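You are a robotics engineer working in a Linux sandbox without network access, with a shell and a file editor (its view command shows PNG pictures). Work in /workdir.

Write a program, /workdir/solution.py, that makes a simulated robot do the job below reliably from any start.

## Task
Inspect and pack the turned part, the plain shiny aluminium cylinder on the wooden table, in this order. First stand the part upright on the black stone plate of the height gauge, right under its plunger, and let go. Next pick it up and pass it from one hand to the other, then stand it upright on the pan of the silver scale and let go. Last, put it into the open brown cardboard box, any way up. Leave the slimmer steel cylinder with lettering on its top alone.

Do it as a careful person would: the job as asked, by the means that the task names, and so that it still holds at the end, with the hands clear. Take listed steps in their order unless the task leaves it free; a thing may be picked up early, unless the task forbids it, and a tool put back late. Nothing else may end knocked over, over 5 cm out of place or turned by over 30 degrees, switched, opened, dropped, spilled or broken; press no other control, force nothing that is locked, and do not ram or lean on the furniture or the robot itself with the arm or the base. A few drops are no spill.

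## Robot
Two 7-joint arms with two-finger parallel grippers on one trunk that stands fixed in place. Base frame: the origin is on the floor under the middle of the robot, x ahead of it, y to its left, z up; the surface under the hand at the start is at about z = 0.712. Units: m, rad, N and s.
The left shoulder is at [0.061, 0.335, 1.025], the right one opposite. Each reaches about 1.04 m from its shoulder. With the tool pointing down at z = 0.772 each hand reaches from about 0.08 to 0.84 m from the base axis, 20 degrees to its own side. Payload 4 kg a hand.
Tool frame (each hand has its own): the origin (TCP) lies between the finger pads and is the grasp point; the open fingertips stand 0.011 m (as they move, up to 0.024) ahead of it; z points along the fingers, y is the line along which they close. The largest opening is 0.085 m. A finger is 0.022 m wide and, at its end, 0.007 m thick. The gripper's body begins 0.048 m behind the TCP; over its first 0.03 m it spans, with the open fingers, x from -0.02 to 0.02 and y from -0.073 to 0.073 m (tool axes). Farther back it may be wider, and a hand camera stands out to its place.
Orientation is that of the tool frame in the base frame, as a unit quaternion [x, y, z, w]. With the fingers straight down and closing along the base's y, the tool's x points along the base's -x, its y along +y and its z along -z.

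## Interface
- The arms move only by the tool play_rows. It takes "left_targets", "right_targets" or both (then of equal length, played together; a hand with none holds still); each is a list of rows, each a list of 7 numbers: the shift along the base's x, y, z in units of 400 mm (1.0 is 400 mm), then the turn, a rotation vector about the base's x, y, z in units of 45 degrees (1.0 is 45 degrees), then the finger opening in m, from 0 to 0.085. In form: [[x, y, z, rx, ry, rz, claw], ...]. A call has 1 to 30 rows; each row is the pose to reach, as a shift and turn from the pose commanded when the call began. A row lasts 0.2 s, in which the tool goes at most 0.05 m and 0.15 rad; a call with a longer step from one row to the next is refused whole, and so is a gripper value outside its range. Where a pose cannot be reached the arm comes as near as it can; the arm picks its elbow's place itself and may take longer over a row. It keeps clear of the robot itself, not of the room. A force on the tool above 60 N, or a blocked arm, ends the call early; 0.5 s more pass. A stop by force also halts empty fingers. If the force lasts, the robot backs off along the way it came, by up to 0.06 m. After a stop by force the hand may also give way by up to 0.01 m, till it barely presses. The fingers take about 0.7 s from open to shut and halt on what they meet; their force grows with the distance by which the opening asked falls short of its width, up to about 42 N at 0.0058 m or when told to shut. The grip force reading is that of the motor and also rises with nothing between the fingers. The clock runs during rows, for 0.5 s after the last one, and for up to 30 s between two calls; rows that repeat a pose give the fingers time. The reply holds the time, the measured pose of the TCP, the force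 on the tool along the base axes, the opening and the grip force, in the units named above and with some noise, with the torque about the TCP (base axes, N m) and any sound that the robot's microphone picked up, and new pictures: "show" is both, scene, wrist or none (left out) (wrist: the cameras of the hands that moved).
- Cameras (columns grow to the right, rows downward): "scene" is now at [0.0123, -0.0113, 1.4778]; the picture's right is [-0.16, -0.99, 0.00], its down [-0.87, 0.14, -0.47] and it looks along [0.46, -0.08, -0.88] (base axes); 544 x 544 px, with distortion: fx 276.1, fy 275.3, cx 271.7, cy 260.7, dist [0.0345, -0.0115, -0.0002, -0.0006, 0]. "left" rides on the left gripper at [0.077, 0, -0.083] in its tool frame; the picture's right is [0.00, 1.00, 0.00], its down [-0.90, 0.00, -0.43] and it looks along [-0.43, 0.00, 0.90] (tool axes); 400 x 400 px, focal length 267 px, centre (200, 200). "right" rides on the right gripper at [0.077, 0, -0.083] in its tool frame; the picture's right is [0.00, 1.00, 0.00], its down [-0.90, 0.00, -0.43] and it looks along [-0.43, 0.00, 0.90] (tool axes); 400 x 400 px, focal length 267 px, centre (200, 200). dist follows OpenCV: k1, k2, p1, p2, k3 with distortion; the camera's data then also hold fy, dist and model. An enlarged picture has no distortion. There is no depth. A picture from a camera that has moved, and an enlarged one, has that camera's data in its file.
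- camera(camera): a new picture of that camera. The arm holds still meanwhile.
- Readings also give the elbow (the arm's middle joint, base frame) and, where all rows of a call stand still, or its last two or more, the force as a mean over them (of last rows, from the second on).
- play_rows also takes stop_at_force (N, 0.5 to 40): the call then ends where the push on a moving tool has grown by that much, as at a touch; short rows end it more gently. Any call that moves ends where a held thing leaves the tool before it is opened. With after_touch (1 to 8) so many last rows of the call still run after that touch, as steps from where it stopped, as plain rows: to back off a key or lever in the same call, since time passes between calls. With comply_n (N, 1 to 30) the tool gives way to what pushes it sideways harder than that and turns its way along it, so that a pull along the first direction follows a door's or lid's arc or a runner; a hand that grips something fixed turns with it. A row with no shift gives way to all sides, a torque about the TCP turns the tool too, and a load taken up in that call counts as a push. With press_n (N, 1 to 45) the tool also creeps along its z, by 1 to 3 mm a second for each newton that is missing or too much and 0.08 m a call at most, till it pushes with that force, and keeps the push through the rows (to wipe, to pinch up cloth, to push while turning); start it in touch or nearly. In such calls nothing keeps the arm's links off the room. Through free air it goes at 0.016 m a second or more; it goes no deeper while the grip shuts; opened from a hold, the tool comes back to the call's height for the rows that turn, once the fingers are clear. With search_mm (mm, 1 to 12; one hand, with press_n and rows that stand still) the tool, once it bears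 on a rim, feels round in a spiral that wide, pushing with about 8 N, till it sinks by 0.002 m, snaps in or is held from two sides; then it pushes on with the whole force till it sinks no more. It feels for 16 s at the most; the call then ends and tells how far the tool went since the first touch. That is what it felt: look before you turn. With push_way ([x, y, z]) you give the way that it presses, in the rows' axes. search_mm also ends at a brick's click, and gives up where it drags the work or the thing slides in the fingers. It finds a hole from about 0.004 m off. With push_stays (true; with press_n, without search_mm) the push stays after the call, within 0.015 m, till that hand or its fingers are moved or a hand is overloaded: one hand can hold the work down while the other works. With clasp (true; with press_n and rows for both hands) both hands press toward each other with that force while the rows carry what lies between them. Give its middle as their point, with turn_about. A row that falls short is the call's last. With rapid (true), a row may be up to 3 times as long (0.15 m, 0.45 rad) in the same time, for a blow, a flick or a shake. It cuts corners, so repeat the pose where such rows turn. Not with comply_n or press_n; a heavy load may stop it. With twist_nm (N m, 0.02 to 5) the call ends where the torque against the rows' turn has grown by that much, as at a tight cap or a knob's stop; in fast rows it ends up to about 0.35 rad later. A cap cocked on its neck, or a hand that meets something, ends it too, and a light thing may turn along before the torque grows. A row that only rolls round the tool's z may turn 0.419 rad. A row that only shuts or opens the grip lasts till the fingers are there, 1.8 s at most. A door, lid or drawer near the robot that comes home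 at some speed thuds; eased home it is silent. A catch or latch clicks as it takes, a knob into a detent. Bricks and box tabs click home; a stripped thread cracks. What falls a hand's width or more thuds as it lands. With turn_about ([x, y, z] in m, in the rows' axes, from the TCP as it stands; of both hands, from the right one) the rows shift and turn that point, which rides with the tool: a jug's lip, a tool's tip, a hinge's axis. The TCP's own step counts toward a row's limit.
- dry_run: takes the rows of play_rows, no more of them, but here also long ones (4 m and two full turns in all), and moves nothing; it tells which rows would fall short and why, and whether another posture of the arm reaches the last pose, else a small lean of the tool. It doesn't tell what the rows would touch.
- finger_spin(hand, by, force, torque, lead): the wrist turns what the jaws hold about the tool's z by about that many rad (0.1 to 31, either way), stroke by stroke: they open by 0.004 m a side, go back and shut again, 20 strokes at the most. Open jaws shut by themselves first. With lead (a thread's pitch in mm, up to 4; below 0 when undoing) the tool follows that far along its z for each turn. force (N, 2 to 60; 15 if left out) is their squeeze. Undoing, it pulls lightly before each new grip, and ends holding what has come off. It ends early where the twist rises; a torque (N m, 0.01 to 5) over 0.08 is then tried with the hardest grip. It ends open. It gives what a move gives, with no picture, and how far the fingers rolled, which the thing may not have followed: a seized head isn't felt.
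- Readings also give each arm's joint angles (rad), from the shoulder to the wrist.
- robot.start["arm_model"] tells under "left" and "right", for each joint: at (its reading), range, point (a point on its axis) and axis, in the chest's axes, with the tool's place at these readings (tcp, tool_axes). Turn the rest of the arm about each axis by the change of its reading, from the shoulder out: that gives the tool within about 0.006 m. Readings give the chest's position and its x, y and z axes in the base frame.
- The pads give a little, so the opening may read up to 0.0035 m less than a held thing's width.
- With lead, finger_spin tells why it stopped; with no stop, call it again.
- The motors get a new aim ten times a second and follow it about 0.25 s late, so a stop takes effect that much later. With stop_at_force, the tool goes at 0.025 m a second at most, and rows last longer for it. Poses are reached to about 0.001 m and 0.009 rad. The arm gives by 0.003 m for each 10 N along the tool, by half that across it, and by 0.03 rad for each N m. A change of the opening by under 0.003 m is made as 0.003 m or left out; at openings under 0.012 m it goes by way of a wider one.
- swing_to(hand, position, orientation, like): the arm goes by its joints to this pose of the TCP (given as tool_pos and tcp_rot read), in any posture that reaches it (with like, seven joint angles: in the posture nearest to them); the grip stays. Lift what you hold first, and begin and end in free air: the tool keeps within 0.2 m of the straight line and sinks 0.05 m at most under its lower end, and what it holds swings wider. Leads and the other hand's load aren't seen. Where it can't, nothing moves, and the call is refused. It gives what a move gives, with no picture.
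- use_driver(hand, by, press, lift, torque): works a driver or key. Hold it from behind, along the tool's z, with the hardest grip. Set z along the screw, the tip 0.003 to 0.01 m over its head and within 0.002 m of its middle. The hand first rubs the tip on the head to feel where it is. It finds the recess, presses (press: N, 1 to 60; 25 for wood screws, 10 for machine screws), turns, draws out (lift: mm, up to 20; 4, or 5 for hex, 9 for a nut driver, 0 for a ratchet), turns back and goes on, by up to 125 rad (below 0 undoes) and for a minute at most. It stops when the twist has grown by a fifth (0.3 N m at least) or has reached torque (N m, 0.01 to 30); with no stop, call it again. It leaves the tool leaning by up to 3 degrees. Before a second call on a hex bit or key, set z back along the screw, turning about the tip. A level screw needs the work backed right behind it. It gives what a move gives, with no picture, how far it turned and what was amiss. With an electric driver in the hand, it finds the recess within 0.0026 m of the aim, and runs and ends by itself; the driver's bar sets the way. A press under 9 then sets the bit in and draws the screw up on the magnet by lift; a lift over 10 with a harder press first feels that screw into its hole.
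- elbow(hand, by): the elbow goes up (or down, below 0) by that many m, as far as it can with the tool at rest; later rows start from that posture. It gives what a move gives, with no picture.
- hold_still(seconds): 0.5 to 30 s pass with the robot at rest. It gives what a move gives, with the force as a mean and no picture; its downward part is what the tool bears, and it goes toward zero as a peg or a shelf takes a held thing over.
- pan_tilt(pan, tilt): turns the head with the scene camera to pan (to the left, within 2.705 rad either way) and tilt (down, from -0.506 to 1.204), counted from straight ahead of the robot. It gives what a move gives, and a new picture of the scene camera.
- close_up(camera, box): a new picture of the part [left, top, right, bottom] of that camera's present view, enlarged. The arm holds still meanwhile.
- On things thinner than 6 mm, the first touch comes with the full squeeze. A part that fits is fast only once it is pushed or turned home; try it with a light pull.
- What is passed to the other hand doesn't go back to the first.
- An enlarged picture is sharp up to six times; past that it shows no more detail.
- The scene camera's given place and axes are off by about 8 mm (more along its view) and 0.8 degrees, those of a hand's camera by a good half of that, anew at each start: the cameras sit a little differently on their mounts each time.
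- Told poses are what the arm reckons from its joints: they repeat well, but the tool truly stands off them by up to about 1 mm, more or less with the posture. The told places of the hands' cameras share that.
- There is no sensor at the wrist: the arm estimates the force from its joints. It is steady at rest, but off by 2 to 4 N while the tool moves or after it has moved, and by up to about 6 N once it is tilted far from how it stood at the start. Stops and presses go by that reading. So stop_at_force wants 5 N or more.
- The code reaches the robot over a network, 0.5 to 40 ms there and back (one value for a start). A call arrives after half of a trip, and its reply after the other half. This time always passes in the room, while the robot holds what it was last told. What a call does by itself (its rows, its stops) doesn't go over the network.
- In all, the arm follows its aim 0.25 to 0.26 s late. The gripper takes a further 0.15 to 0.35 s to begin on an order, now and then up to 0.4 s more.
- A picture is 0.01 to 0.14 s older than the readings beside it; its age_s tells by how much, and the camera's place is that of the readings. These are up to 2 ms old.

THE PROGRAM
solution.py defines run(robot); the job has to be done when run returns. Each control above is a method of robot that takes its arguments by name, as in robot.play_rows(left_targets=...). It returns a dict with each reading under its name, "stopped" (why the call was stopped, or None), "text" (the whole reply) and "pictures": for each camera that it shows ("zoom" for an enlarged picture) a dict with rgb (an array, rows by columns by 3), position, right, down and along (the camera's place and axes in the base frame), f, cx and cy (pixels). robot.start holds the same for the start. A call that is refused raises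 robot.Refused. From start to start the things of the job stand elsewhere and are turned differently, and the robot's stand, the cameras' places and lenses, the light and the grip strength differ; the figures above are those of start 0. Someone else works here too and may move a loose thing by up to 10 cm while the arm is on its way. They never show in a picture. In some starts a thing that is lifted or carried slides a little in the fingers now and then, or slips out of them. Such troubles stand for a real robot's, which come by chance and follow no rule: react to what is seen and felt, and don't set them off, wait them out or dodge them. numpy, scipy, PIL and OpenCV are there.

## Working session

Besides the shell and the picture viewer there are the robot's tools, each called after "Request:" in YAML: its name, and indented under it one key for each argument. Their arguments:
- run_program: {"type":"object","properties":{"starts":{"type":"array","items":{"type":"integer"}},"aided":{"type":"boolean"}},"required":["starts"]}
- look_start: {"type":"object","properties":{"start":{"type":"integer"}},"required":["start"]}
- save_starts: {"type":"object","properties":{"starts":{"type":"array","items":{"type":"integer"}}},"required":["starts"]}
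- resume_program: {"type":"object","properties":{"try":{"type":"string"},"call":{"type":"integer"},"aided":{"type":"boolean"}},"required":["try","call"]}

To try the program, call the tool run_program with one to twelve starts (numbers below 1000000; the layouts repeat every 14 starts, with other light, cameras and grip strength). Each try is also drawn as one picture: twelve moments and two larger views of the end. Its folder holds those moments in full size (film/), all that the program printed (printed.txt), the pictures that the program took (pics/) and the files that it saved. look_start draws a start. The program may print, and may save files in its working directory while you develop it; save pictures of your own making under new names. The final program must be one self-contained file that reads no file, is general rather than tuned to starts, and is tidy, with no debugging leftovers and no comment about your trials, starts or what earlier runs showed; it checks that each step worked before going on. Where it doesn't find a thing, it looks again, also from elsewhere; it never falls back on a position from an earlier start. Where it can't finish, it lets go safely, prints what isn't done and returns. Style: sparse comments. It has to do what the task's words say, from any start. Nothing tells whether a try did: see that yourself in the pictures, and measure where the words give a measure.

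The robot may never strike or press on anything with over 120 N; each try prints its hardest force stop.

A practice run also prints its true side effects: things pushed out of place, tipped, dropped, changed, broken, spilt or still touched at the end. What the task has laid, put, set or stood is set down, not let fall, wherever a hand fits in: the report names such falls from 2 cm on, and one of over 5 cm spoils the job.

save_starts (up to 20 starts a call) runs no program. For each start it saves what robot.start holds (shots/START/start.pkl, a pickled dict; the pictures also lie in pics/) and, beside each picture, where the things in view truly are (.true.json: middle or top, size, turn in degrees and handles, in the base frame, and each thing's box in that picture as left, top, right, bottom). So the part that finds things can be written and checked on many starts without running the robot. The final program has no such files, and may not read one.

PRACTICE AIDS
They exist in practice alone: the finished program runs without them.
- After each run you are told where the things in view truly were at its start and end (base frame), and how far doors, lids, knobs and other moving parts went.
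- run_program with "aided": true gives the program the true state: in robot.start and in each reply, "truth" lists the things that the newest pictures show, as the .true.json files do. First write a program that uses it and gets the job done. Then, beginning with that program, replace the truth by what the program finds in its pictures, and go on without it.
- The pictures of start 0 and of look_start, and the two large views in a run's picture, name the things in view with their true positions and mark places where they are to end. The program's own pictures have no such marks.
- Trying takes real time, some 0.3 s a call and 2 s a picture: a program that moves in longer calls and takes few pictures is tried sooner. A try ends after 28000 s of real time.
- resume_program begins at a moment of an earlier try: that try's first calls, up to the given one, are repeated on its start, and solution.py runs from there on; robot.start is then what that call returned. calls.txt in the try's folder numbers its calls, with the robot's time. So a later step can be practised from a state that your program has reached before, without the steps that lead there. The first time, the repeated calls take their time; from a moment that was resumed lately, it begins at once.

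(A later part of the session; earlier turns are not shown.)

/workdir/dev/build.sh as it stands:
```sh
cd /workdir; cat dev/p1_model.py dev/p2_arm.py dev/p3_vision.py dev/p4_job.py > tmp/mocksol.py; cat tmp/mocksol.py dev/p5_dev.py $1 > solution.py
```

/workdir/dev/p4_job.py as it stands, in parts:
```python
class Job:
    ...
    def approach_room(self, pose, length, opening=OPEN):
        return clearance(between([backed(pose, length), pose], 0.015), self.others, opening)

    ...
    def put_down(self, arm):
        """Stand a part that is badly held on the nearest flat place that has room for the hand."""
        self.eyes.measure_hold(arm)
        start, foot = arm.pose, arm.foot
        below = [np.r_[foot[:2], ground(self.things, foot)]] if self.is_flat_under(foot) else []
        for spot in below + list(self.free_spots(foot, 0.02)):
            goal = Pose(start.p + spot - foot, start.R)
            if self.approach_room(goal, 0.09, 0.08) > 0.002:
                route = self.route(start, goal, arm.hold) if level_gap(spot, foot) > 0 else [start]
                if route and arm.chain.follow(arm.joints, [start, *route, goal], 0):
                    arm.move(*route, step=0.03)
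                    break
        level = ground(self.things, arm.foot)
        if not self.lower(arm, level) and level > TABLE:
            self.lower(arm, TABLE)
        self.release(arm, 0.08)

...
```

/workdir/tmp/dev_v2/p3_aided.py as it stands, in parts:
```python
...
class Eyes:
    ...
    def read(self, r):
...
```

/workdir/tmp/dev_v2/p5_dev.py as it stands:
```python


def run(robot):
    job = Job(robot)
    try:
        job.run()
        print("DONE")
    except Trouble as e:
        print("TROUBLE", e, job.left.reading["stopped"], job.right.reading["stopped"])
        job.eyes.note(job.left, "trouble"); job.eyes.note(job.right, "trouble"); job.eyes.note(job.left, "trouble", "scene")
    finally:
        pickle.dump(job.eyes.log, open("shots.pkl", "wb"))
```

```bash
cd /workdir; cat dev/p3_vision.py
```

```text
def traced(corners, count, end=0):
    """Points along a line, each with its direction and, on an upper or lower rim, the ways of its two faces."""
    corners = np.array(corners, float)
    along = np.r_[0, np.cumsum(np.linalg.norm(np.diff(corners, axis=0), axis=1))]
    at = (np.arange(count) + 0.5) / count * along[-1]
    a, b = (np.column_stack([np.interp(at + by, along, c) for c in corners.T]) for by in (-1e-4, 1e-4))
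    return np.stack([(a + b) / 2, b - a, np.cross(b - a, UP), np.tile(end * UP, (count, 1))], axis=1)


def rim(a, b, r, z, count):
    """The edge of a level rectangle with rounded corners."""
    corners = [(x * (a - r) + r * np.cos(angle), y * (b - r) + r * np.sin(angle), z)
               for i, (x, y) in enumerate(((1, 1), (-1, 1), (-1, -1), (1, -1)))
               for angle in np.linspace(i, i + 1, 40) * np.pi / 2]
    return traced(corners + corners[:1], count, 1 if z else -1)


def circle(r, z, count=48):
    return rim(r, r, r, z, count)


def pad_edges():
    """The edges of the open finger pads, in tool axes."""
    x, inner, outer, root, tip = 0.011, 0.0426, 0.049, -0.0267, 0.0105
    lines = [((side, y, root), (side, y, tip - 0.006), 9) for side, y in ((x, outer), (x, inner + 0.0012), (-x, inner))]
    lines += [((side, inner + 0.001, z), (side, outer - 0.001, z), 3)
              for side, z in ((x - 0.002, tip - 0.001), (x, root), (-x, root))]
    lines += [((-0.006, inner, tip), (0.006, inner, tip), 5)]
    pad = np.concatenate([traced([a, b], count) for a, b, count in lines])
    return np.concatenate([pad, pad * [1, -1, 1]])


PART_TOP = np.concatenate([circle(PART_R - CHAMFER, PART_H), circle(PART_R, PART_H - CHAMFER)])
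OUTLINES = {
    "part": PART_TOP,
    "whole": np.concatenate([PART_TOP, circle(PART_R, 0)]),
    "master": circle(MASTER_R - 0.0005, PART_H),
    "gauge": np.concatenate([rim(*PLATE[:2], 0, z, 72) for z in (PLATE[2], 0)]),
    "scale": rim(*SCALE[:2], 0.02, SCALE[2], 96),
    "box": np.concatenate([rim(BOX[0] - wall, BOX[1] - wall, 0, BOX[2], 60) for wall in (0, 0.003)]),
    "pads": pad_edges(),
}


def lying_outline(eyes):
    """The lying part shows by its flanks and by the two ends of the band in which it mirrors the ceiling."""
    y, z = eyes[:, 1:2], eyes[:, 2:] - PART_R
    band = np.arctan2(y, z) / 2 + np.tile(np.linspace(-0.8, 0.8, 15), 2)
    flanks = np.arctan2(y, z) + np.arccos(PART_R / np.maximum(np.hypot(y, z), PART_R)) * np.repeat([-1, 1], 9)
    x = np.r_[np.repeat([-1, 1], 15), np.tile(np.linspace(-0.9, 0.9, 9), 2)] * (PART_H / 2 - CHAMFER)
    angles, on_end = np.hstack([band, flanks]), np.arange(48) < 30
    points, ahead = (np.stack(np.broadcast_arrays(x + 2e-4 * by * ~on_end, PART_R * np.sin(angles + 0.01 * by * on_end),
                                                  PART_R * (1 + np.cos(angles + 0.01 * by * on_end))), -1) for by in (0, 1))
    return points, ahead - points, np.ones(angles.shape, bool)


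def outline(name, eyes):
    """Edge points of a thing, their directions and which of them show, for eyes given in its own axes."""
    if name == "lying":
        return lying_outline(eyes)
    points, ways, *faces = np.moveaxis(OUTLINES[name], 1, 0)
    shows = np.any([eyes @ face.T >= (points * face).sum(-1) for face in faces], axis=0)
    if name != "whole":
        return points, ways, shows
    ratio = PART_R / np.maximum(np.hypot(eyes[:, :1], eyes[:, 1:2]), PART_R)
    angles = np.arctan2(eyes[:, 1:2], eyes[:, :1]) + np.arccos(ratio) * np.repeat([-1, 1], 18)
    flanks = Place(0, 0, angles, 0).at(PART_R, 0, np.tile(np.linspace(0.05, 0.95, 18), 2) * PART_H)
    return (np.hstack([np.tile(points, (len(eyes), 1, 1)), flanks]), np.vstack([ways, np.tile(2e-4 * UP, (36, 1))]),
            np.hstack([shows, np.tile(ratio < 1, 36)]))


def grid(middle, spans, steps):
    """Places (x, y, yaw, z) within the spans round a place."""
    ranges = [at + (np.arange(-round(span / step), round(span / step) + 1) * step if step else np.zeros(1))
              for at, span, step in zip(middle, spans, steps)]
    return np.stack(np.meshgrid(*ranges, indexing="ij"), -1).reshape(-1, 4)


def feet_of(places):
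    return places[:, [0, 1, 3]]


class View:
    """A picture, and the search for known outlines among its edges."""

    def __init__(self, picture, shift=0.0):
        self.rgb = cv2.GaussianBlur(picture["rgb"].astype(np.float32), (0, 0), 0.9)
        self.eye = np.array(picture["position"]) + shift
        self.axes = np.array([picture[way] for way in ("right", "down", "along")])
        self.f, self.centre = picture["f"], complex(picture["cx"] - 0.5, picture["cy"] - 0.5)
        # Edges are complex numbers with twice their angle, so that it does not matter which side is brighter.
        tone = np.sqrt(self.rgb + 10)
        doubled = ((cv2.Sobel(tone, -1, 1, 0) + 1j * cv2.Sobel(tone, -1, 0, 1)) ** 2).sum(-1)
        strength, across = np.abs(doubled), np.exp(0.5j * np.angle(doubled))
        v, u = np.indices(strength.shape)
        beside = [map_coordinates(strength, [v + s * across.imag, u + s * across.real], order=1) for s in (-1, 1)]
        self.edges = -doubled * (strength >= np.maximum(*beside)) / (strength + 12 * np.median(strength) + 0.2)
        self.blurred = {}

    def project(self, points):
        q = (points - self.eye) @ self.axes.T
        return self.centre + self.f * (q[..., 0] + 1j * q[..., 1]) / np.maximum(q[..., 2], 1e-3)

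    def within(self, pixels, margin=-2):
        v, u = (np.array(self.edges.shape) - 1) / 2
        return (np.abs(pixels.real - u) < u + margin) & (np.abs(pixels.imag - v) < v + margin)

    def colour(self, points, channel):
        pixels = self.project(points)
        return map_coordinates(self.rgb[..., channel], [pixels.imag, pixels.real], order=1, mode="nearest") + 1

    def greenness(self, points):
        red, green, blue = (self.colour(points, channel) for channel in range(3))
        return np.mean((2 * green - red - blue) / (red + green + blue))

    def gleam(self, place, band):
        """From 0 to 1, how far the band of a lying part outshines what lies beyond both its ends."""
        x, y, z = np.moveaxis(band, -1, 0)
        inside, outside = (self.colour(place.at(reach * x, y, z), 2).reshape(len(x), 2, -1).mean(-1) for reach in (0.7, 1.35))
        return np.clip(2.5 * np.log(inside / outside).min(1), 0, 1)

    def match(self, name, places, blur, every=1):
        """For each place, the share of the outline that lies on edges running its way."""
        if blur not in self.blurred:
            self.blurred[blur] = gaussian_filter(self.edges, blur) * 2.5 * blur
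        place = Place(*places.T[..., None])
        points, ways, shows = outline(name, Place(0, 0, -places[:, 2], 0).at(*(self.eye - feet_of(places)).T))
        weight = 0.5 + 0.5 * self.gleam(place, points[:, :30:3]) if name == "lying" else 1
        points, ways, shows = points[..., ::every, :], ways[..., ::every, :], shows[:, ::every]
        a, b = (self.project(place.at(*np.moveaxis(p, -1, 0))) for p in (points, points + ways))
        seen = shows & self.within(a)
        found = map_coordinates(self.blurred[blur], [a.imag[seen], a.real[seen]], order=1)
        along = np.zeros(seen.shape)
        along[seen] = np.minimum(1, (found * np.exp(-2j * np.angle((b - a)[seen]))).real)
        return weight * along.sum(1) / np.maximum(seen.sum(1), 0.7 * shows.sum(1) + 1)

    def search(self, name, places, steps, count=8):
        """Refine the best of some places that lie the given steps apart. Returns (match, place), best first."""
        top = 0 if name == "pads" else PART_H * UP
        places = places[self.within(self.project(feet_of(places) + top), 60)]
        if not len(places):
            return []
        steps = np.array(steps)
        blur = max(2.0, 0.8 * steps[0] * self.f / np.median(np.linalg.norm(feet_of(places) + top - self.eye, axis=1)))
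        scores = np.concatenate([self.match(name, places[i:i + 4000], blur, 3) for i in range(0, len(places), 4000)])
        best = []
        while len(best) < count and scores.max() > -1:
            best.append(places[scores.argmax()])
            scores[(np.abs(places - best[-1]) <= 2.5 * steps).all(1)] = -1
        best = np.array(best)
        moves = np.array(list(product(*[(0, -step, step) if step else (0,) for step in steps])))
        while blur > 0.5:
            moves, blur = moves / 2, blur / 2
            for _ in range(6):
                near = best[:, None] + moves
                scores = self.match(name, near.reshape(-1, 4), max(blur, 1.0)).reshape(len(best), -1)
                best = near[np.arange(len(best)), scores.argmax(1)]
                if not scores.argmax(1).any():
                    break
        return sorted(zip(scores.max(1), (Place(*place) for place in best)), reverse=True)


def mount_error(picture, pose):
    """How far a hand's camera sits from its told place, in tool axes, judged by where the open pads show."""
    in_tool = {way: picture[way] @ pose.R for way in ("right", "down", "along")}
    view = View({**picture, **in_tool, "position": (picture["position"] - pose.p) @ pose.R})
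    steps = (0.0015, 0.0015, 0.01, 0.002)
    score, pads = view.search("pads", grid((0, 0, 0, 0), (0.018, 0.018, 0, 0.02), steps), steps)[0]
    return score, -pads.p


class Eyes:
    """Keeps the places of the things up to date."""

    STEPS = {"gauge": (0.01, 0.01, 0.1, 0), "scale": (0.01, 0.01, 0.13, 0), "box": (0.008, 0.008, 0.13, 0),
             "master": (0.004, 0.004, 0, 0), "part": (0.004, 0.004, 0, 0), "lying": (0.006, 0.006, 0.2, 0)}

    def __init__(self, robot):
        self.robot, self.things, self.ruled_out = robot, {}, deque(maxlen=3)
        self.mounts = dict.fromkeys(("left", "right"), (0.0, np.zeros(3)))

    def overview(self):
        """Enlarged views of the table from the head."""
        picture = self.robot.pan_tilt(pan=0.0, tilt=0.9)["pictures"]["scene"]
        middle, f = np.tile([picture["cx"], picture["cy"]], 2), picture["f"]
        boxes = [np.clip(middle + f * np.array([u - 0.43, -0.45, u + 0.43, 0.41]), 0, len(picture["rgb"]) - 1)
                 for u in (-0.4, 0, 0.4)]
        return [View(self.robot.close_up(camera="scene", box=box.astype(int).tolist())["pictures"]["zoom"]) for box in boxes]

    def view(self, arm):
        picture = self.robot.camera(camera=arm.hand)["pictures"][arm.hand]
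        if arm.opening > OPEN - 0.001 and self.mounts[arm.hand][0] < 0.8:
            self.mounts[arm.hand] = max(self.mounts[arm.hand], mount_error(picture, arm.pose), key=lambda fit: fit[0])
        return View(picture, arm.pose.R @ self.mounts[arm.hand][1])

    def best(self, views, name, places):
        """The best match for a thing among some places, and its place."""
        if name in PART_NAMES:
            places[:, 3] = ground(self.things, feet_of(places))
        return max((found for view in views for found in view.search(name, places, self.STEPS[name])), default=(0, None))

    def survey(self, views):
        """Find roughly where everything stands."""
        last = [self.things[name] for name in PART_NAMES if name in self.things]
        self.things.clear()
        for name, turn in (("gauge", 1.0), ("scale", 1.6), ("box", 1.6), ("master", 0)):
            places = self.open_places(name, turn)
            score, place = self.best(views, name, places[distance(feet_of(places), self.things) > 0.015])
            if score < 0.35:
                raise Trouble("the %s is not in sight" % name)
            self.things[name] = place
        found = []
        for name, turn in zip(PART_NAMES, (0, 1.6)):
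            places = self.open_places(name, turn)
            feet = feet_of(places)
            likely = (beyond(self.things, feet) < 0.2) & (level_gap(feet, self.things["master"].p) > 0.04)
            found += [self.best(views, name, places[likely])] + [(0.55, place) for place in last]
            score, place = max(found, key=lambda f: f[0])
            DEBUG("survey", name, [(round(f[0], 2), np.array(f[1])) for f in found])
            if score >= 0.5:
                break
        if score < 0.3:
            raise Trouble("the part is not in sight")
        self.things["part"] = place

    def open_places(self, name, turn):
        places = grid(Place(0.62, 0), (0.44, 0.66, turn, 0), self.STEPS[name])
        for other, place in self.ruled_out:
            if other == name or {other, name} == set(PART_NAMES):
                places = places[level_gap(feet_of(places), place.p) > 0.03]
        return places

    def measure(self, view, name, least=0.3):
        """Find a thing near its last place in a close view. Returns its place, or None."""
        turn = {"gauge": 0.3, "scale": 0.4, "box": 0.5, "lying": 1.6}.get(name, 0)
        score, place = self.best([view], name, grid(self.things[name], (0.13, 0.13, turn, 0), self.STEPS[name]))
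        DEBUG("measure", name, round(score, 2), np.array(place))
        if score < least:
            return None
        self.things[name] = place
        return place

    def measure_toppled(self, view):
        """Find the part lying near its last place. Its ends look alike; the top is the one that points away."""
        self.things["lying"] = last = self.things.pop("part")
        lying = self.measure(view, "lying", 0.38)
        if not lying:
            self.things["part"] = self.things.pop("lying")
        elif lying.local(last.p)[0] > 0.02:
            self.things["lying"] = lying._replace(yaw=lying.yaw + np.pi)
        return lying

    def turn_scale(self, view):
        """Tell the scale's ends apart by its green display."""
        scale = self.things["scale"]
        x, y = np.meshgrid(np.linspace(-0.03, 0.03, 13), np.linspace(0.075, 0.095, 5))
        if view.greenness(scale.at(x, y, SCALE[2])) < view.greenness(scale.at(x, -y, SCALE[2])):
            self.things["scale"] = scale._replace(yaw=scale.yaw + np.pi)

    def has_moved(self, view, name):
        """Whether a thing that the hand partly hides clearly stands elsewhere now."""
        here, _ = self.best([view], name, np.array([self.things[name]]))
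        score, place = self.best([view], name, grid(self.things[name], (0.12, 0.12, 0.4, 0), self.STEPS[name]))
        DEBUG("has moved", name, round(here, 2), round(score, 2), place and place.p - self.things[name].p)
        return score > max(0.3, here + 0.1)

    def measure_hold(self, arm):
        """Find how the part sits in the fingers. Returns whether it is there, and upright."""
        x, y, z = arm.foot
        steps = (0.002, 0.002, 0, 0.003)
        found = self.view(arm).search("whole", grid((x, y, 0, z - 0.018), (0.008, 0.008, 0, 0.03), steps), steps)
        score, place = max(found, default=(0, None))
        DEBUG("hold", arm.hand, round(score, 2), place.p - arm.foot, "at", arm.foot, "t", arm.reading["time"])
        if score > 0.28:
            arm.hold = arm.pose.R.T @ (place.p - arm.pose.p)
        return score > 0.28
```

```bash
cd /workdir; cat dev/p5_dev.py; echo ------; cat dev/sab2.py; echo ------; cat dev/sab3.py; echo ------; cat dev/mock.py; ls runs
```

```text
import pickle
np.set_printoptions(precision=4, suppress=True, linewidth=200)
def DEBUG(*a):
    with open('log.txt','a') as f: print(*a,file=f)
LOG, TRUE = [], {}
def read_truth(r):
    for t in r.get('truth') or []:
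        n={'turned aluminium part':'part','small shipping box':'box','bench scale':'scale','steel setting master':'master','height gauge':'gauge'}.get(t['name'])
        if t['name']=='bench scale pan':
            y=wrapped(np.radians(t['yaw']-180)); TRUE['scale']=Place(*Place(*t['top'][:2],y).at(0,0.018)[:2],y)
        if t['name']=='measuring spot':
            y=wrapped(np.radians(t['yaw']-180)); TRUE['gauge']=Place(*Place(*t['top'][:2],y).at(-0.035,0)[:2],y)
        if n:
            TRUE[n]=Place(t['centre'][0],t['centre'][1],wrapped(np.radians(t['yaw']-180)),t['foot_top_z'][0])
            if n=='part': TRUE['tilt']=(t['tilt'],)
class Spy:
    def __init__(s,robot): s.r=robot; s.job=None
    def __getattr__(s,k):
        f=getattr(s.r,k)
        if k not in('camera','close_up'): return f
        def g(**kw):
            import inspect
            r=f(**kw); read_truth(r); cam=kw['camera']; arm=s.job.right if cam=='right' else s.job.left
            tag='/'.join(x.function for x in inspect.stack()[1:5] if x.function in('measure_hold','inspect','sweep','take','confirm','overview','pack','weigh'))
            LOG.append(dict(tag=tag,cam=cam,pic=list(r['pictures'].values())[0],true={k:tuple(v) for k,v in TRUE.items()},truth=r.get('truth'),pose=tuple(arm.pose),opening=arm.opening,hold=arm.hold,t=arm.reading['time'],things={k:tuple(v) for k,v in s.job.things.items()}))
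            DEBUG('pic',len(LOG)-1,tag,cam,*(['true part',np.array(TRUE['part']),TRUE['tilt']] if 'part' in TRUE else []))
            return r
        return g
_Job, _run = Job, run
class Job(_Job):
    def __init__(s,robot):
        super().__init__(robot); robot.job=s; hook(s)
def hook(job): pass
def run(robot):
    try: _run(Spy(robot))
    finally: pickle.dump(LOG, open("shots.pkl", "wb"))
------

def edge_depth(job,name,foot):
    size={'gauge':PLATE,'scale':SCALE,'box':BOX}[name]; q=job.things[name].local(foot)
    return min(size[0]-abs(q[0]),size[1]-abs(q[1]))
def hook(job):
    g=np.random.default_rng(int(abs(job.left.pose.p@[1e4,3e4,7e4])+job.robot.start['pictures']['scene']['f']*10)); carry=job.carry
    plan=[('gauge',-0.008),('gauge',-0.02),('scale',-0.008),('box',-0.01),('box',0.01),('box',0.04)]
    todo=[plan[i] for i in g.permutation(6)[:2]]
    def sab(arm,foot,R):
        hold=arm.hold; route=between(job.route(arm.pose,Pose(foot-R@hold,R),hold),0.004)
        for name,depth in list(todo):
            d=np.array([edge_depth(job,name,p.p+p.R@hold) for p in route])-depth
            k=np.nonzero(np.sign(d[1:])!=np.sign(d[:-1]))[0]
            if len(k):
                todo.remove((name,depth)); arm.move(*route[:k[0]+1:6],route[k[0]],step=0.03); at=arm.foot
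                arm.hold=None; arm.set_fingers(0.075); job.robot.hold_still(seconds=2); arm.lost_at=at
                print('DROP',name,depth,arm.hand,'at',at); DEBUG('DROP',name,depth,at)
                raise Trouble('dropped on purpose')
        return carry(arm,foot,R)
    job.carry=sab
------

def hook(job):
    g=np.random.default_rng(int(abs(job.left.pose.p@[1e4,3e4,7e4])+job.robot.start['pictures']['scene']['f']*10))
    import inspect
    play=Arm.play; st={'n':0,'next':int(g.integers(2,26)),'left':4}
    def sab(arm,rows,**k):
        r=play(arm,rows,**k)
        fs=[x.function for x in inspect.stack()]
        if st['left'] and not {'clear_hands','look_round','withdraw'}&set(fs):
            st['n']+=1
            if st['n']>=st['next']:
                st.update(n=0,next=int(g.integers(6,26)),left=st['left']-1)
                print('INJECT',fs[1:5]); DEBUG('INJECT',fs[1:5]); raise Trouble('injected')
        return r
    Arm.play=sab
------
"""Kinematic stand-in for the robot: planner tests only."""
import sys, json, pickle, time, importlib.util, numpy as np
spec=importlib.util.spec_from_file_location('S','/workdir/tmp/mocksol.py'); S=importlib.util.module_from_spec(spec); spec.loader.exec_module(S)
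from scipy.spatial.transform import Rotation
def layout(i):
    T={}
    for j in (i%14,i%14+14):
        try: ts=json.load(open(f'/workdir/shots/{j}/pics/000_scene.true.json'))['things']
        except FileNotFoundError: continue
        for t in ts:
            if t['name'].startswith('turned'): T['part']=S.Place(*t['centre'][:2])
            if t['name'].startswith('small'): T['box']=S.Place(*t['centre'][:2],np.radians(t['yaw']))
            if t['name'].startswith('steel'): T['master']=S.Place(*t['centre'][:2])
    m=T['master']; T['gauge']=S.Place(m.x+0.32,m.y+0.02); T['scale']=S.Place(m.x+0.34,m.y-0.38)
    if i>=14:
        g=np.random.default_rng(i)
        for n,r in (('part',0.1),('box',0.1)):
            for _ in range(200):
                p=T[n]; q=S.Place(p.x+g.uniform(-r,r),p.y+g.uniform(-r,r),g.uniform(-3.14,3.14))
                pts=q.at(np.array([0]),0,0.005) if n=='part' else q.at(*np.meshgrid(np.linspace(-.084,.084,9),np.linspace(-.047,.047,5)),0.005)
                oth={k:v for k,v in T.items() if k!=n}
                if S.distance(pts,oth).min()>(0.05 if n=='part' else 0.02) and q.x>m.x-0.06 and (n=='box' or np.hypot(q.x-T['box'].x,q.y-T['box'].y)>0.08): T[n]=q; break
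    return T
def dropper(i):
    g=np.random.default_rng(i+1000); left=[2]
    def drop(s,h,f):
        if not left[0]: return False
        for name,size in (('gauge',S.PLATE),('scale',S.SCALE),('box',S.BOX)):
            q=s.T[name].local(f); d=np.array(size[:2])-np.abs(q[:2])
            if -0.03<d.min()<0 and g.random()<0.35:
                ax=d.argmin(); way=np.zeros(2); way[ax]=np.sign(q[ax]); p=s.T[name].at(*(q[:2]+(0.065+d.min())*way))
                if S.distance(p,{k:v for k,v in s.T.items() if k!='part'})<0.05: return False
                del s.T['part']; s.T['lying']=S.Place(p[0],p[1],s.T[name].yaw+np.arctan2(way[1],way[0])+0.15*g.normal()); left[0]-=1; s.drops.append((h,name)); return True
        if g.random()<0.03 and np.ptp(S.ground(s.T,f+0.035*S.RING))==0 and f[2]-S.ground(s.T,f)<0.06:
            s.T['part']=S.Place(f[0],f[1],0,S.ground(s.T,f)); left[0]-=1; s.drops.append((h,'flat')); return True
        return False
    return drop
class Mock:
    class Refused(Exception): pass
    def __init__(s,i):
        s.start=pickle.load(open(f'/workdir/shots/{i%14}/start.pkl','rb')); s.T=layout(i); s.t=0
        s.ch={h:S.Chain(s.start['arm_model'][h],np.array(s.start['chest position'])) for h in ('left','right')}
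        s.q={h:s.ch[h].at.copy() for h in s.ch}; s.open={h:0.085 for h in s.ch}; s.hold={}; s.room=9; s.calls=0; s.pics=0; s.drop=dropper(i) if '-d' in sys.argv else None; s.drops=[]; s.why=''
    def pose(s,h): return s.ch[h].forward(s.q[h])[0]
    def reply(s,stop=None):
        r={'stopped':stop,'text':'','time':s.t}
        for h in s.ch:
            p=s.pose(h); r.update({h+'_tool_pos':p.p,h+'_tcp_rot':Rotation.from_matrix(p.R).as_quat(),h+'_joint angles':s.q[h],h+'_opening':s.open[h],h+'_wrist_force':[0,0,0],h+'_grasp_force':0})
        return r
    def check(s,h):
        oth={k:v for k,v in s.T.items() if k not in S.PART_NAMES}
        c=S.clearance([s.pose(h)],oth,s.open[h])
        if c<min(s.room,0.003):
            fs=[]; f=sys._getframe()
            while f: fs.append(f.f_code.co_name); f=f.f_back
            s.why=(h,[x for x in fs[2:9] if x not in('sab','play','move')],min(oth,key=lambda k:S.clearance([s.pose(h)],{k:oth[k]},s.open[h])),s.drops[-1:])
        s.room=min(s.room,c)
    def play_rows(s,left_targets=None,right_targets=None,show=None,stop_at_force=None):
        h='left' if left_targets else 'right'; rows=np.array(left_targets or right_targets); b=s.pose(h); s.calls+=1
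        assert len(rows)<=30 and np.linalg.norm(np.diff(np.r_[[[0]*3],rows[:,:3]],axis=0),axis=1).max()*0.4<=0.05
        for r in rows:
            q=s.ch[h].solve(s.q[h],S.Pose(b.p+r[:3]*0.4,S.turned(r[3:6]*np.pi/4)@b.R)); s.t+=0.2
            if q is None or np.any(q<s.ch[h].limits[:,0]) or np.any(q>s.ch[h].limits[:,1]): print('  mock: short',h,q); break
            s.q[h]=q; p=s.pose(h)
            nm='part' if 'part' in s.T else 'lying'
            if r[6]<0.06 and h not in s.hold:
                c=s.T[nm].p+[0,0,0.034]
                if np.linalg.norm(c-p.p)<0.04: s.hold[h]=p.R.T@(c-p.p); s.open[h]=0.064; s.T['part']=s.T.pop(nm)
                else: s.open[h]=0
            elif r[6]>0.06: s.hold.pop(h,None); s.open[h]=r[6]
            s.check(h)
            if h in s.hold:
                f=p.p+p.R@s.hold[h]-[0,0,0.034]; lvl=S.ground(s.T,f)
                s.T['part']=S.Place(f[0],f[1],0,max(f[2],lvl))
                if stop_at_force and f[2]<lvl-0.001: return s.reply('touch')
                if s.drop and len(s.hold)==1 and f[2]>lvl+0.005 and s.drop(s,h,f): s.hold.pop(h); s.open[h]=0; return s.reply('the held thing left the tool')
        s.t+=0.5
        return s.reply()
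    def swing_to(s,hand,position,orientation,like):
        s.t+=7; s.calls+=1; s.q[hand]=s.ch[hand].solve(np.array(like),S.Pose(np.array(position),Rotation.from_quat(orientation).as_matrix())); return s.reply()
    def hold_still(s,seconds): return s.reply()
    def pan_tilt(s,**k): return s.reply()
class Eyes:
    def __init__(s,robot): s.robot=robot; s.things={}; s.ruled_out=[]
    def overview(s): return []
    def view(s,arm): s.robot.pics+=1
    def survey(s,*a,**k): s.things.clear(); s.things.update(s.robot.T); s.things['part']=s.things.pop('lying',None) or s.things['part']
    def turn_scale(s,v): pass
    def has_moved(s,v,n): return False
    def measure(s,view,name,*a,**k):
        if name in s.robot.T: s.things[name]=s.robot.T[name]; return s.things[name]
    def measure_toppled(s,view): del s.things['part']; return s.measure(view,'lying')
    def measure_hold(s,arm,*a,**k): s.robot.pics+=1; arm.hold=arm.pose.R.T@(s.robot.T['part'].p-arm.pose.p); return True
S.Eyes=Eyes
verbose='-v' in sys.argv
S.DEBUG=(lambda *a: print('   ',*a)) if verbose else (lambda *a: None)
if '-i' in sys.argv:
    import inspect
    _play=S.Arm.play; ST={}
    def sab(arm,rows,**k):
        r=_play(arm,rows,**k); fs=[]; f=sys._getframe()
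        while f: fs.append(f.f_code.co_name); f=f.f_back
        if ST['left'] and not {'clear_hands','look_round','withdraw'}&set(fs):
            ST['n']+=1
            if ST['n']>=ST['next']:
                ST.update(n=0,next=int(ST['g'].integers(6,26)),left=ST['left']-1); arm.robot.drops.append(fs[1:5]); raise S.Trouble('slipped (injected)')
        return r
    S.Arm.play=sab
a,b=int(sys.argv[1]),int(sys.argv[2])
for i in range(a,b):
    m=Mock(i); t=time.time(); T0=dict(m.T)
    if '-i' in sys.argv: g=np.random.default_rng(i); ST.update(g=g,n=0,next=int(g.integers(2,26)),left=4)
    out=[]; S.print=lambda *a: out.append(' '.join(map(str,a))); S.run(m)
    out=[o for o in out if 'slipped' not in o]; res='ok' if out==['Done.'] else str(m.drops)+str(out[:2]+out[-1:])
    end=m.T['box'].local((m.T.get('part') or m.T['lying']).p)
    if '-q' not in sys.argv or res!='ok' or np.abs(end).max()>0.01 or m.room<0.003: print(i,res,'room %.4f'%m.room,'sim %.0f'%m.t,'calls',m.calls,'pics',m.pics,'cpu %.1f'%(time.time()-t),np.round(end,3),m.why,flush=True)
002_start1
003_start0
004_start0
005_start0
006_start0
007_start0
008_start1
008_start10
008_start11
008_start13
008_start2
008_start3
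008_start4
008_start5
008_start6
008_start7
008_start8
008_start9
009_start10
009_start11
009_start13
009_start14
009_start15
009_start19
009_start2
009_start3
009_start4
009_start7
009_start8
009_start9
010_start10
010_start12
010_start14
010_start16
010_start17
010_start18
010_start20
010_start3
010_start4
010_start8
011_start0
011_start1
011_start11
011_start13
011_start2
011_start5
011_start6
011_start7
011_start8
011_start9
012_start0
012_start1
012_start13
012_start2
012_start3
012_start5
012_start6
012_start7
012_start8
012_start9
013_start0
013_start1
013_start13
013_start2
013_start3
013_start5
013_start6
013_start7
013_start8
013_start9
```

```bash
cd /workdir; python3 - <<'E'
s=open('dev/p4_job.py').read()
s=s.replace("""            if self.approach_room(goal, 0.09, 0.08) > 0.002:
""","""            if self.approach_room(goal, 0.09, 0.08) > (0.01 if np.linalg.norm(spot - foot) > 0.005 else 0.001):
""")
open('dev/p4_job.py','w').write(s)
E
sh dev/build.sh dev/sab3.py
(OMP_NUM_THREADS=1 timeout 500 python3 dev/mock.py 0 20 -q -i > tmp/m1.txt 2>&1 &
OMP_NUM_THREADS=1 timeout 500 python3 dev/mock.py 20 40 -q -i > tmp/m2.txt 2>&1; wait); cat tmp/m1.txt tmp/m2.txt | cut -c1-250
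```

```text
1 ok room -0.0312 sim 566 calls 238 pics 105 cpu 8.6 [-0.    -0.     0.004] ('left', ['lower', 'put_down', 'clear_hands', 'attempt'], 'gauge', [['move', 'carry', 'hand_over', 'attempt']])
2 ok room 0.0016 sim 581 calls 238 pics 104 cpu 7.4 [0.    0.    0.004] ('left', ['lower', 'put_down', 'clear_hands', 'attempt'], 'gauge', [['move', 'hand_over', 'attempt', 'run']])
3 ok room 0.0015 sim 559 calls 224 pics 97 cpu 7.0 [ 0.    -0.     0.004] ('left', ['lower', 'put_down', 'clear_hands', 'attempt'], 'gauge', [['move', 'carry', 'hand_over', 'attempt']])
4 ok room -0.0178 sim 602 calls 253 pics 111 cpu 7.9 [-0.    -0.     0.004] ('left', ['set_fingers', 'let_go', 'release', 'put_down', 'clear_hands'], 'gauge', [['move', 'carry', 'hand_over', 'attempt']])
5 ok room -0.0098 sim 586 calls 247 pics 109 cpu 7.7 [0.    0.    0.004] ('left', ['lower', 'put_down', 'clear_hands', 'attempt'], 'gauge', [['set_fingers', 'hand_over', 'attempt', 'run']])
6 ok room -0.0312 sim 582 calls 245 pics 109 cpu 7.2 [-0.    -0.     0.004] ('left', ['lower', 'put_down', 'clear_hands', 'attempt'], 'gauge', [['move', 'carry', 'hand_over', 'attempt']])
8 ok room -0.0252 sim 593 calls 255 pics 117 cpu 7.7 [ 0.    -0.     0.004] ('left', ['lower', 'put_down', 'clear_hands', 'attempt'], 'gauge', [['move', 'hand_over', 'attempt', 'run']])
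9 ok room -0.0252 sim 567 calls 245 pics 109 cpu 8.2 [0.    0.    0.004] ('left', ['lower', 'put_down', 'clear_hands', 'attempt'], 'gauge', [['move', 'hand_over', 'attempt', 'run']])
10 ok room -0.0087 sim 583 calls 254 pics 116 cpu 7.3 [-0.    -0.     0.004] ('left', ['lower', 'put_down', 'clear_hands', 'attempt'], 'gauge', [['move', 'carry', 'hand_over', 'attempt']])
11 ok room -0.0252 sim 546 calls 222 pics 93 cpu 6.8 [0.    0.    0.004] ('left', ['lower', 'put_down', 'clear_hands', 'attempt'], 'gauge', [['set_fingers', 'hand_over', 'attempt', 'run']])
15 ok room -0.0273 sim 579 calls 242 pics 106 cpu 8.6 [-0.     0.     0.004] ('left', ['clear_hands', 'attempt', 'run', '<module>'], 'gauge', [['move', 'hand_over', 'attempt', 'run']])
16 ok room 0.0015 sim 606 calls 259 pics 117 cpu 8.0 [0.    0.    0.004] ('left', ['lower', 'put_down', 'clear_hands', 'attempt'], 'gauge', [['move', 'carry', 'hand_over', 'attempt']])
17 ok room -0.0143 sim 589 calls 248 pics 109 cpu 7.3 [-0.    -0.     0.004] ('left', ['set_fingers', 'let_go', 'release', 'put_down', 'clear_hands'], 'gauge', [['move', 'carry', 'hand_over', 'attempt']])
18 ok room -0.0178 sim 592 calls 242 pics 106 cpu 8.2 [-0.    -0.     0.004] ('left', ['clear_hands', 'attempt', 'run', '<module>'], 'gauge', [['move', 'carry', 'hand_over', 'attempt']])
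19 ok room -0.0312 sim 619 calls 261 pics 114 cpu 8.8 [0.    0.    0.004] ('left', ['lower', 'put_down', 'clear_hands', 'attempt'], 'gauge', [['move', 'carry', 'hand_over', 'attempt']])
20 ok room -0.0113 sim 581 calls 248 pics 110 cpu 8.0 [ 0.    -0.     0.004] ('left', ['lower', 'put_down', 'clear_hands', 'attempt'], 'gauge', [['move', 'carry', 'hand_over', 'attempt']])
21 ok room -0.0278 sim 527 calls 220 pics 96 cpu 10.5 [ 0.    -0.     0.004] ('left', ['clear_hands', 'attempt', 'run', '<module>'], 'gauge', [['set_fingers', 'hand_over', 'attempt', 'run']])
27 ok room -0.0158 sim 547 calls 223 pics 98 cpu 6.9 [-0.    -0.     0.004] ('left', ['clear_hands', 'attempt', 'run', '<module>'], 'gauge', [['move', 'hand_over', 'attempt', 'run']])
29 ok room -0.0312 sim 562 calls 230 pics 100 cpu 8.0 [ 0.    -0.     0.004] ('left', ['lower', 'put_down', 'clear_hands', 'attempt'], 'gauge', [['move', 'carry', 'hand_over', 'attempt']])
30 ok room 0.0016 sim 524 calls 216 pics 95 cpu 6.4 [-0.    -0.     0.004] ('left', ['lower', 'put_down', 'clear_hands', 'attempt'], 'gauge', [['set_fingers', 'hand_over', 'attempt', 'run']])
33 ok room -0.0097 sim 591 calls 254 pics 115 cpu 7.9 [0.    0.    0.004] ('left', ['lower', 'put_down', 'clear_hands', 'attempt'], 'gauge', [['move', 'hand_over', 'attempt', 'run']])
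36 ok room -0.0253 sim 524 calls 216 pics 96 cpu 6.9 [ 0.    -0.     0.004] ('left', ['lower', 'put_down', 'clear_hands', 'attempt'], 'gauge', [['move', 'hand_over', 'attempt', 'run']])
37 ok room -0.0252 sim 498 calls 222 pics 100 cpu 6.9 [ 0.    -0.     0.004] ('left', ['lower', 'put_down', 'clear_hands', 'attempt'], 'gauge', [['move', 'hand_over', 'attempt', 'run']])
38 ok room -0.0087 sim 534 calls 225 pics 100 cpu 6.9 [ 0.    -0.     0.004] ('left', ['lower', 'put_down', 'clear_hands', 'attempt'], 'gauge', [['move', 'carry', 'hand_over', 'attempt']])
```

```bash
cd /workdir; python3 - <<'E'
s=open('dev/p4_job.py').read()
s=s.replace("""            if self.approach_room(goal, 0.09, 0.08) > (0.01 if np.linalg.norm(spot - foot) > 0.005 else 0.001):
""","""            if self.approach_room(goal, 0.09, 0.08) > 0.002:
""")
open('dev/p4_job.py','w').write(s)
E
sh dev/build.sh dev/sab3.py
(OMP_NUM_THREADS=1 timeout 500 python3 dev/mock.py 0 20 -q -i > tmp/m1.txt 2>&1 &
OMP_NUM_THREADS=1 timeout 500 python3 dev/mock.py 20 40 -q -i > tmp/m2.txt 2>&1; wait); cat tmp/m1.txt tmp/m2.txt | cut -c1-250
```

```text
2 ok room 0.0016 sim 582 calls 239 pics 104 cpu 7.3 [0.    0.    0.004] ('left', ['lower', 'put_down', 'clear_hands', 'attempt'], 'gauge', [['move', 'hand_over', 'attempt', 'run']])
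3 ok room 0.0015 sim 559 calls 225 pics 97 cpu 7.0 [ 0.    -0.     0.004] ('left', ['lower', 'put_down', 'clear_hands', 'attempt'], 'gauge', [['move', 'carry', 'hand_over', 'attempt']])
6 ok room 0.0019 sim 575 calls 245 pics 109 cpu 6.9 [-0.    -0.     0.004] ('left', ['lower', 'put_down', 'clear_hands', 'attempt'], 'gauge', [['move', 'carry', 'hand_over', 'attempt']])
8 ok room 0.0022 sim 595 calls 258 pics 118 cpu 7.4 [ 0.    -0.     0.004] ('left', ['clear_hands', 'attempt', 'run', '<module>'], 'gauge', [['move', 'carry', 'hand_over', 'attempt']])
9 ok room 0.0018 sim 575 calls 248 pics 110 cpu 7.9 [0.    0.    0.004] ('left', ['lower', 'put_down', 'clear_hands', 'attempt'], 'gauge', [['move', 'hand_over', 'attempt', 'run']])
10 ok room 0.0011 sim 585 calls 255 pics 116 cpu 7.0 [-0.    -0.     0.004] ('left', ['clear_hands', 'attempt', 'run', '<module>'], 'gauge', [['move', 'carry', 'hand_over', 'attempt']])
16 ok room 0.0015 sim 608 calls 261 pics 117 cpu 7.1 [0.    0.    0.004] ('left', ['lower', 'put_down', 'clear_hands', 'attempt'], 'gauge', [['move', 'carry', 'hand_over', 'attempt']])
18 ok room 0.0022 sim 579 calls 240 pics 106 cpu 7.2 [-0.    -0.     0.004] ('left', ['lower', 'put_down', 'clear_hands', 'attempt'], 'gauge', [['move', 'carry', 'hand_over', 'attempt']])
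19 ok room 0.0015 sim 616 calls 263 pics 116 cpu 8.0 [0.    0.    0.004] ('left', ['clear_hands', 'attempt', 'run', '<module>'], 'gauge', [['move', 'carry', 'hand_over', 'attempt']])
30 ok room 0.0016 sim 525 calls 217 pics 95 cpu 6.1 [-0.    -0.     0.004] ('left', ['lower', 'put_down', 'clear_hands', 'attempt'], 'gauge', [['set_fingers', 'hand_over', 'attempt', 'run']])
36 ok room 0.0023 sim 526 calls 218 pics 97 cpu 6.2 [ 0.    -0.     0.004] ('left', ['clear_hands', 'attempt', 'run', '<module>'], 'gauge', [['move', 'hand_over', 'attempt', 'run']])
37 ok room 0.0018 sim 504 calls 222 pics 99 cpu 6.5 [ 0.    -0.     0.004] ('left', ['lower', 'put_down', 'clear_hands', 'attempt'], 'gauge', [['move', 'hand_over', 'attempt', 'run']])
38 ok room 0.0012 sim 536 calls 226 pics 100 cpu 6.3 [ 0.    -0.     0.004] ('left', ['lower', 'put_down', 'clear_hands', 'attempt'], 'gauge', [['move', 'carry', 'hand_over', 'attempt']])
```

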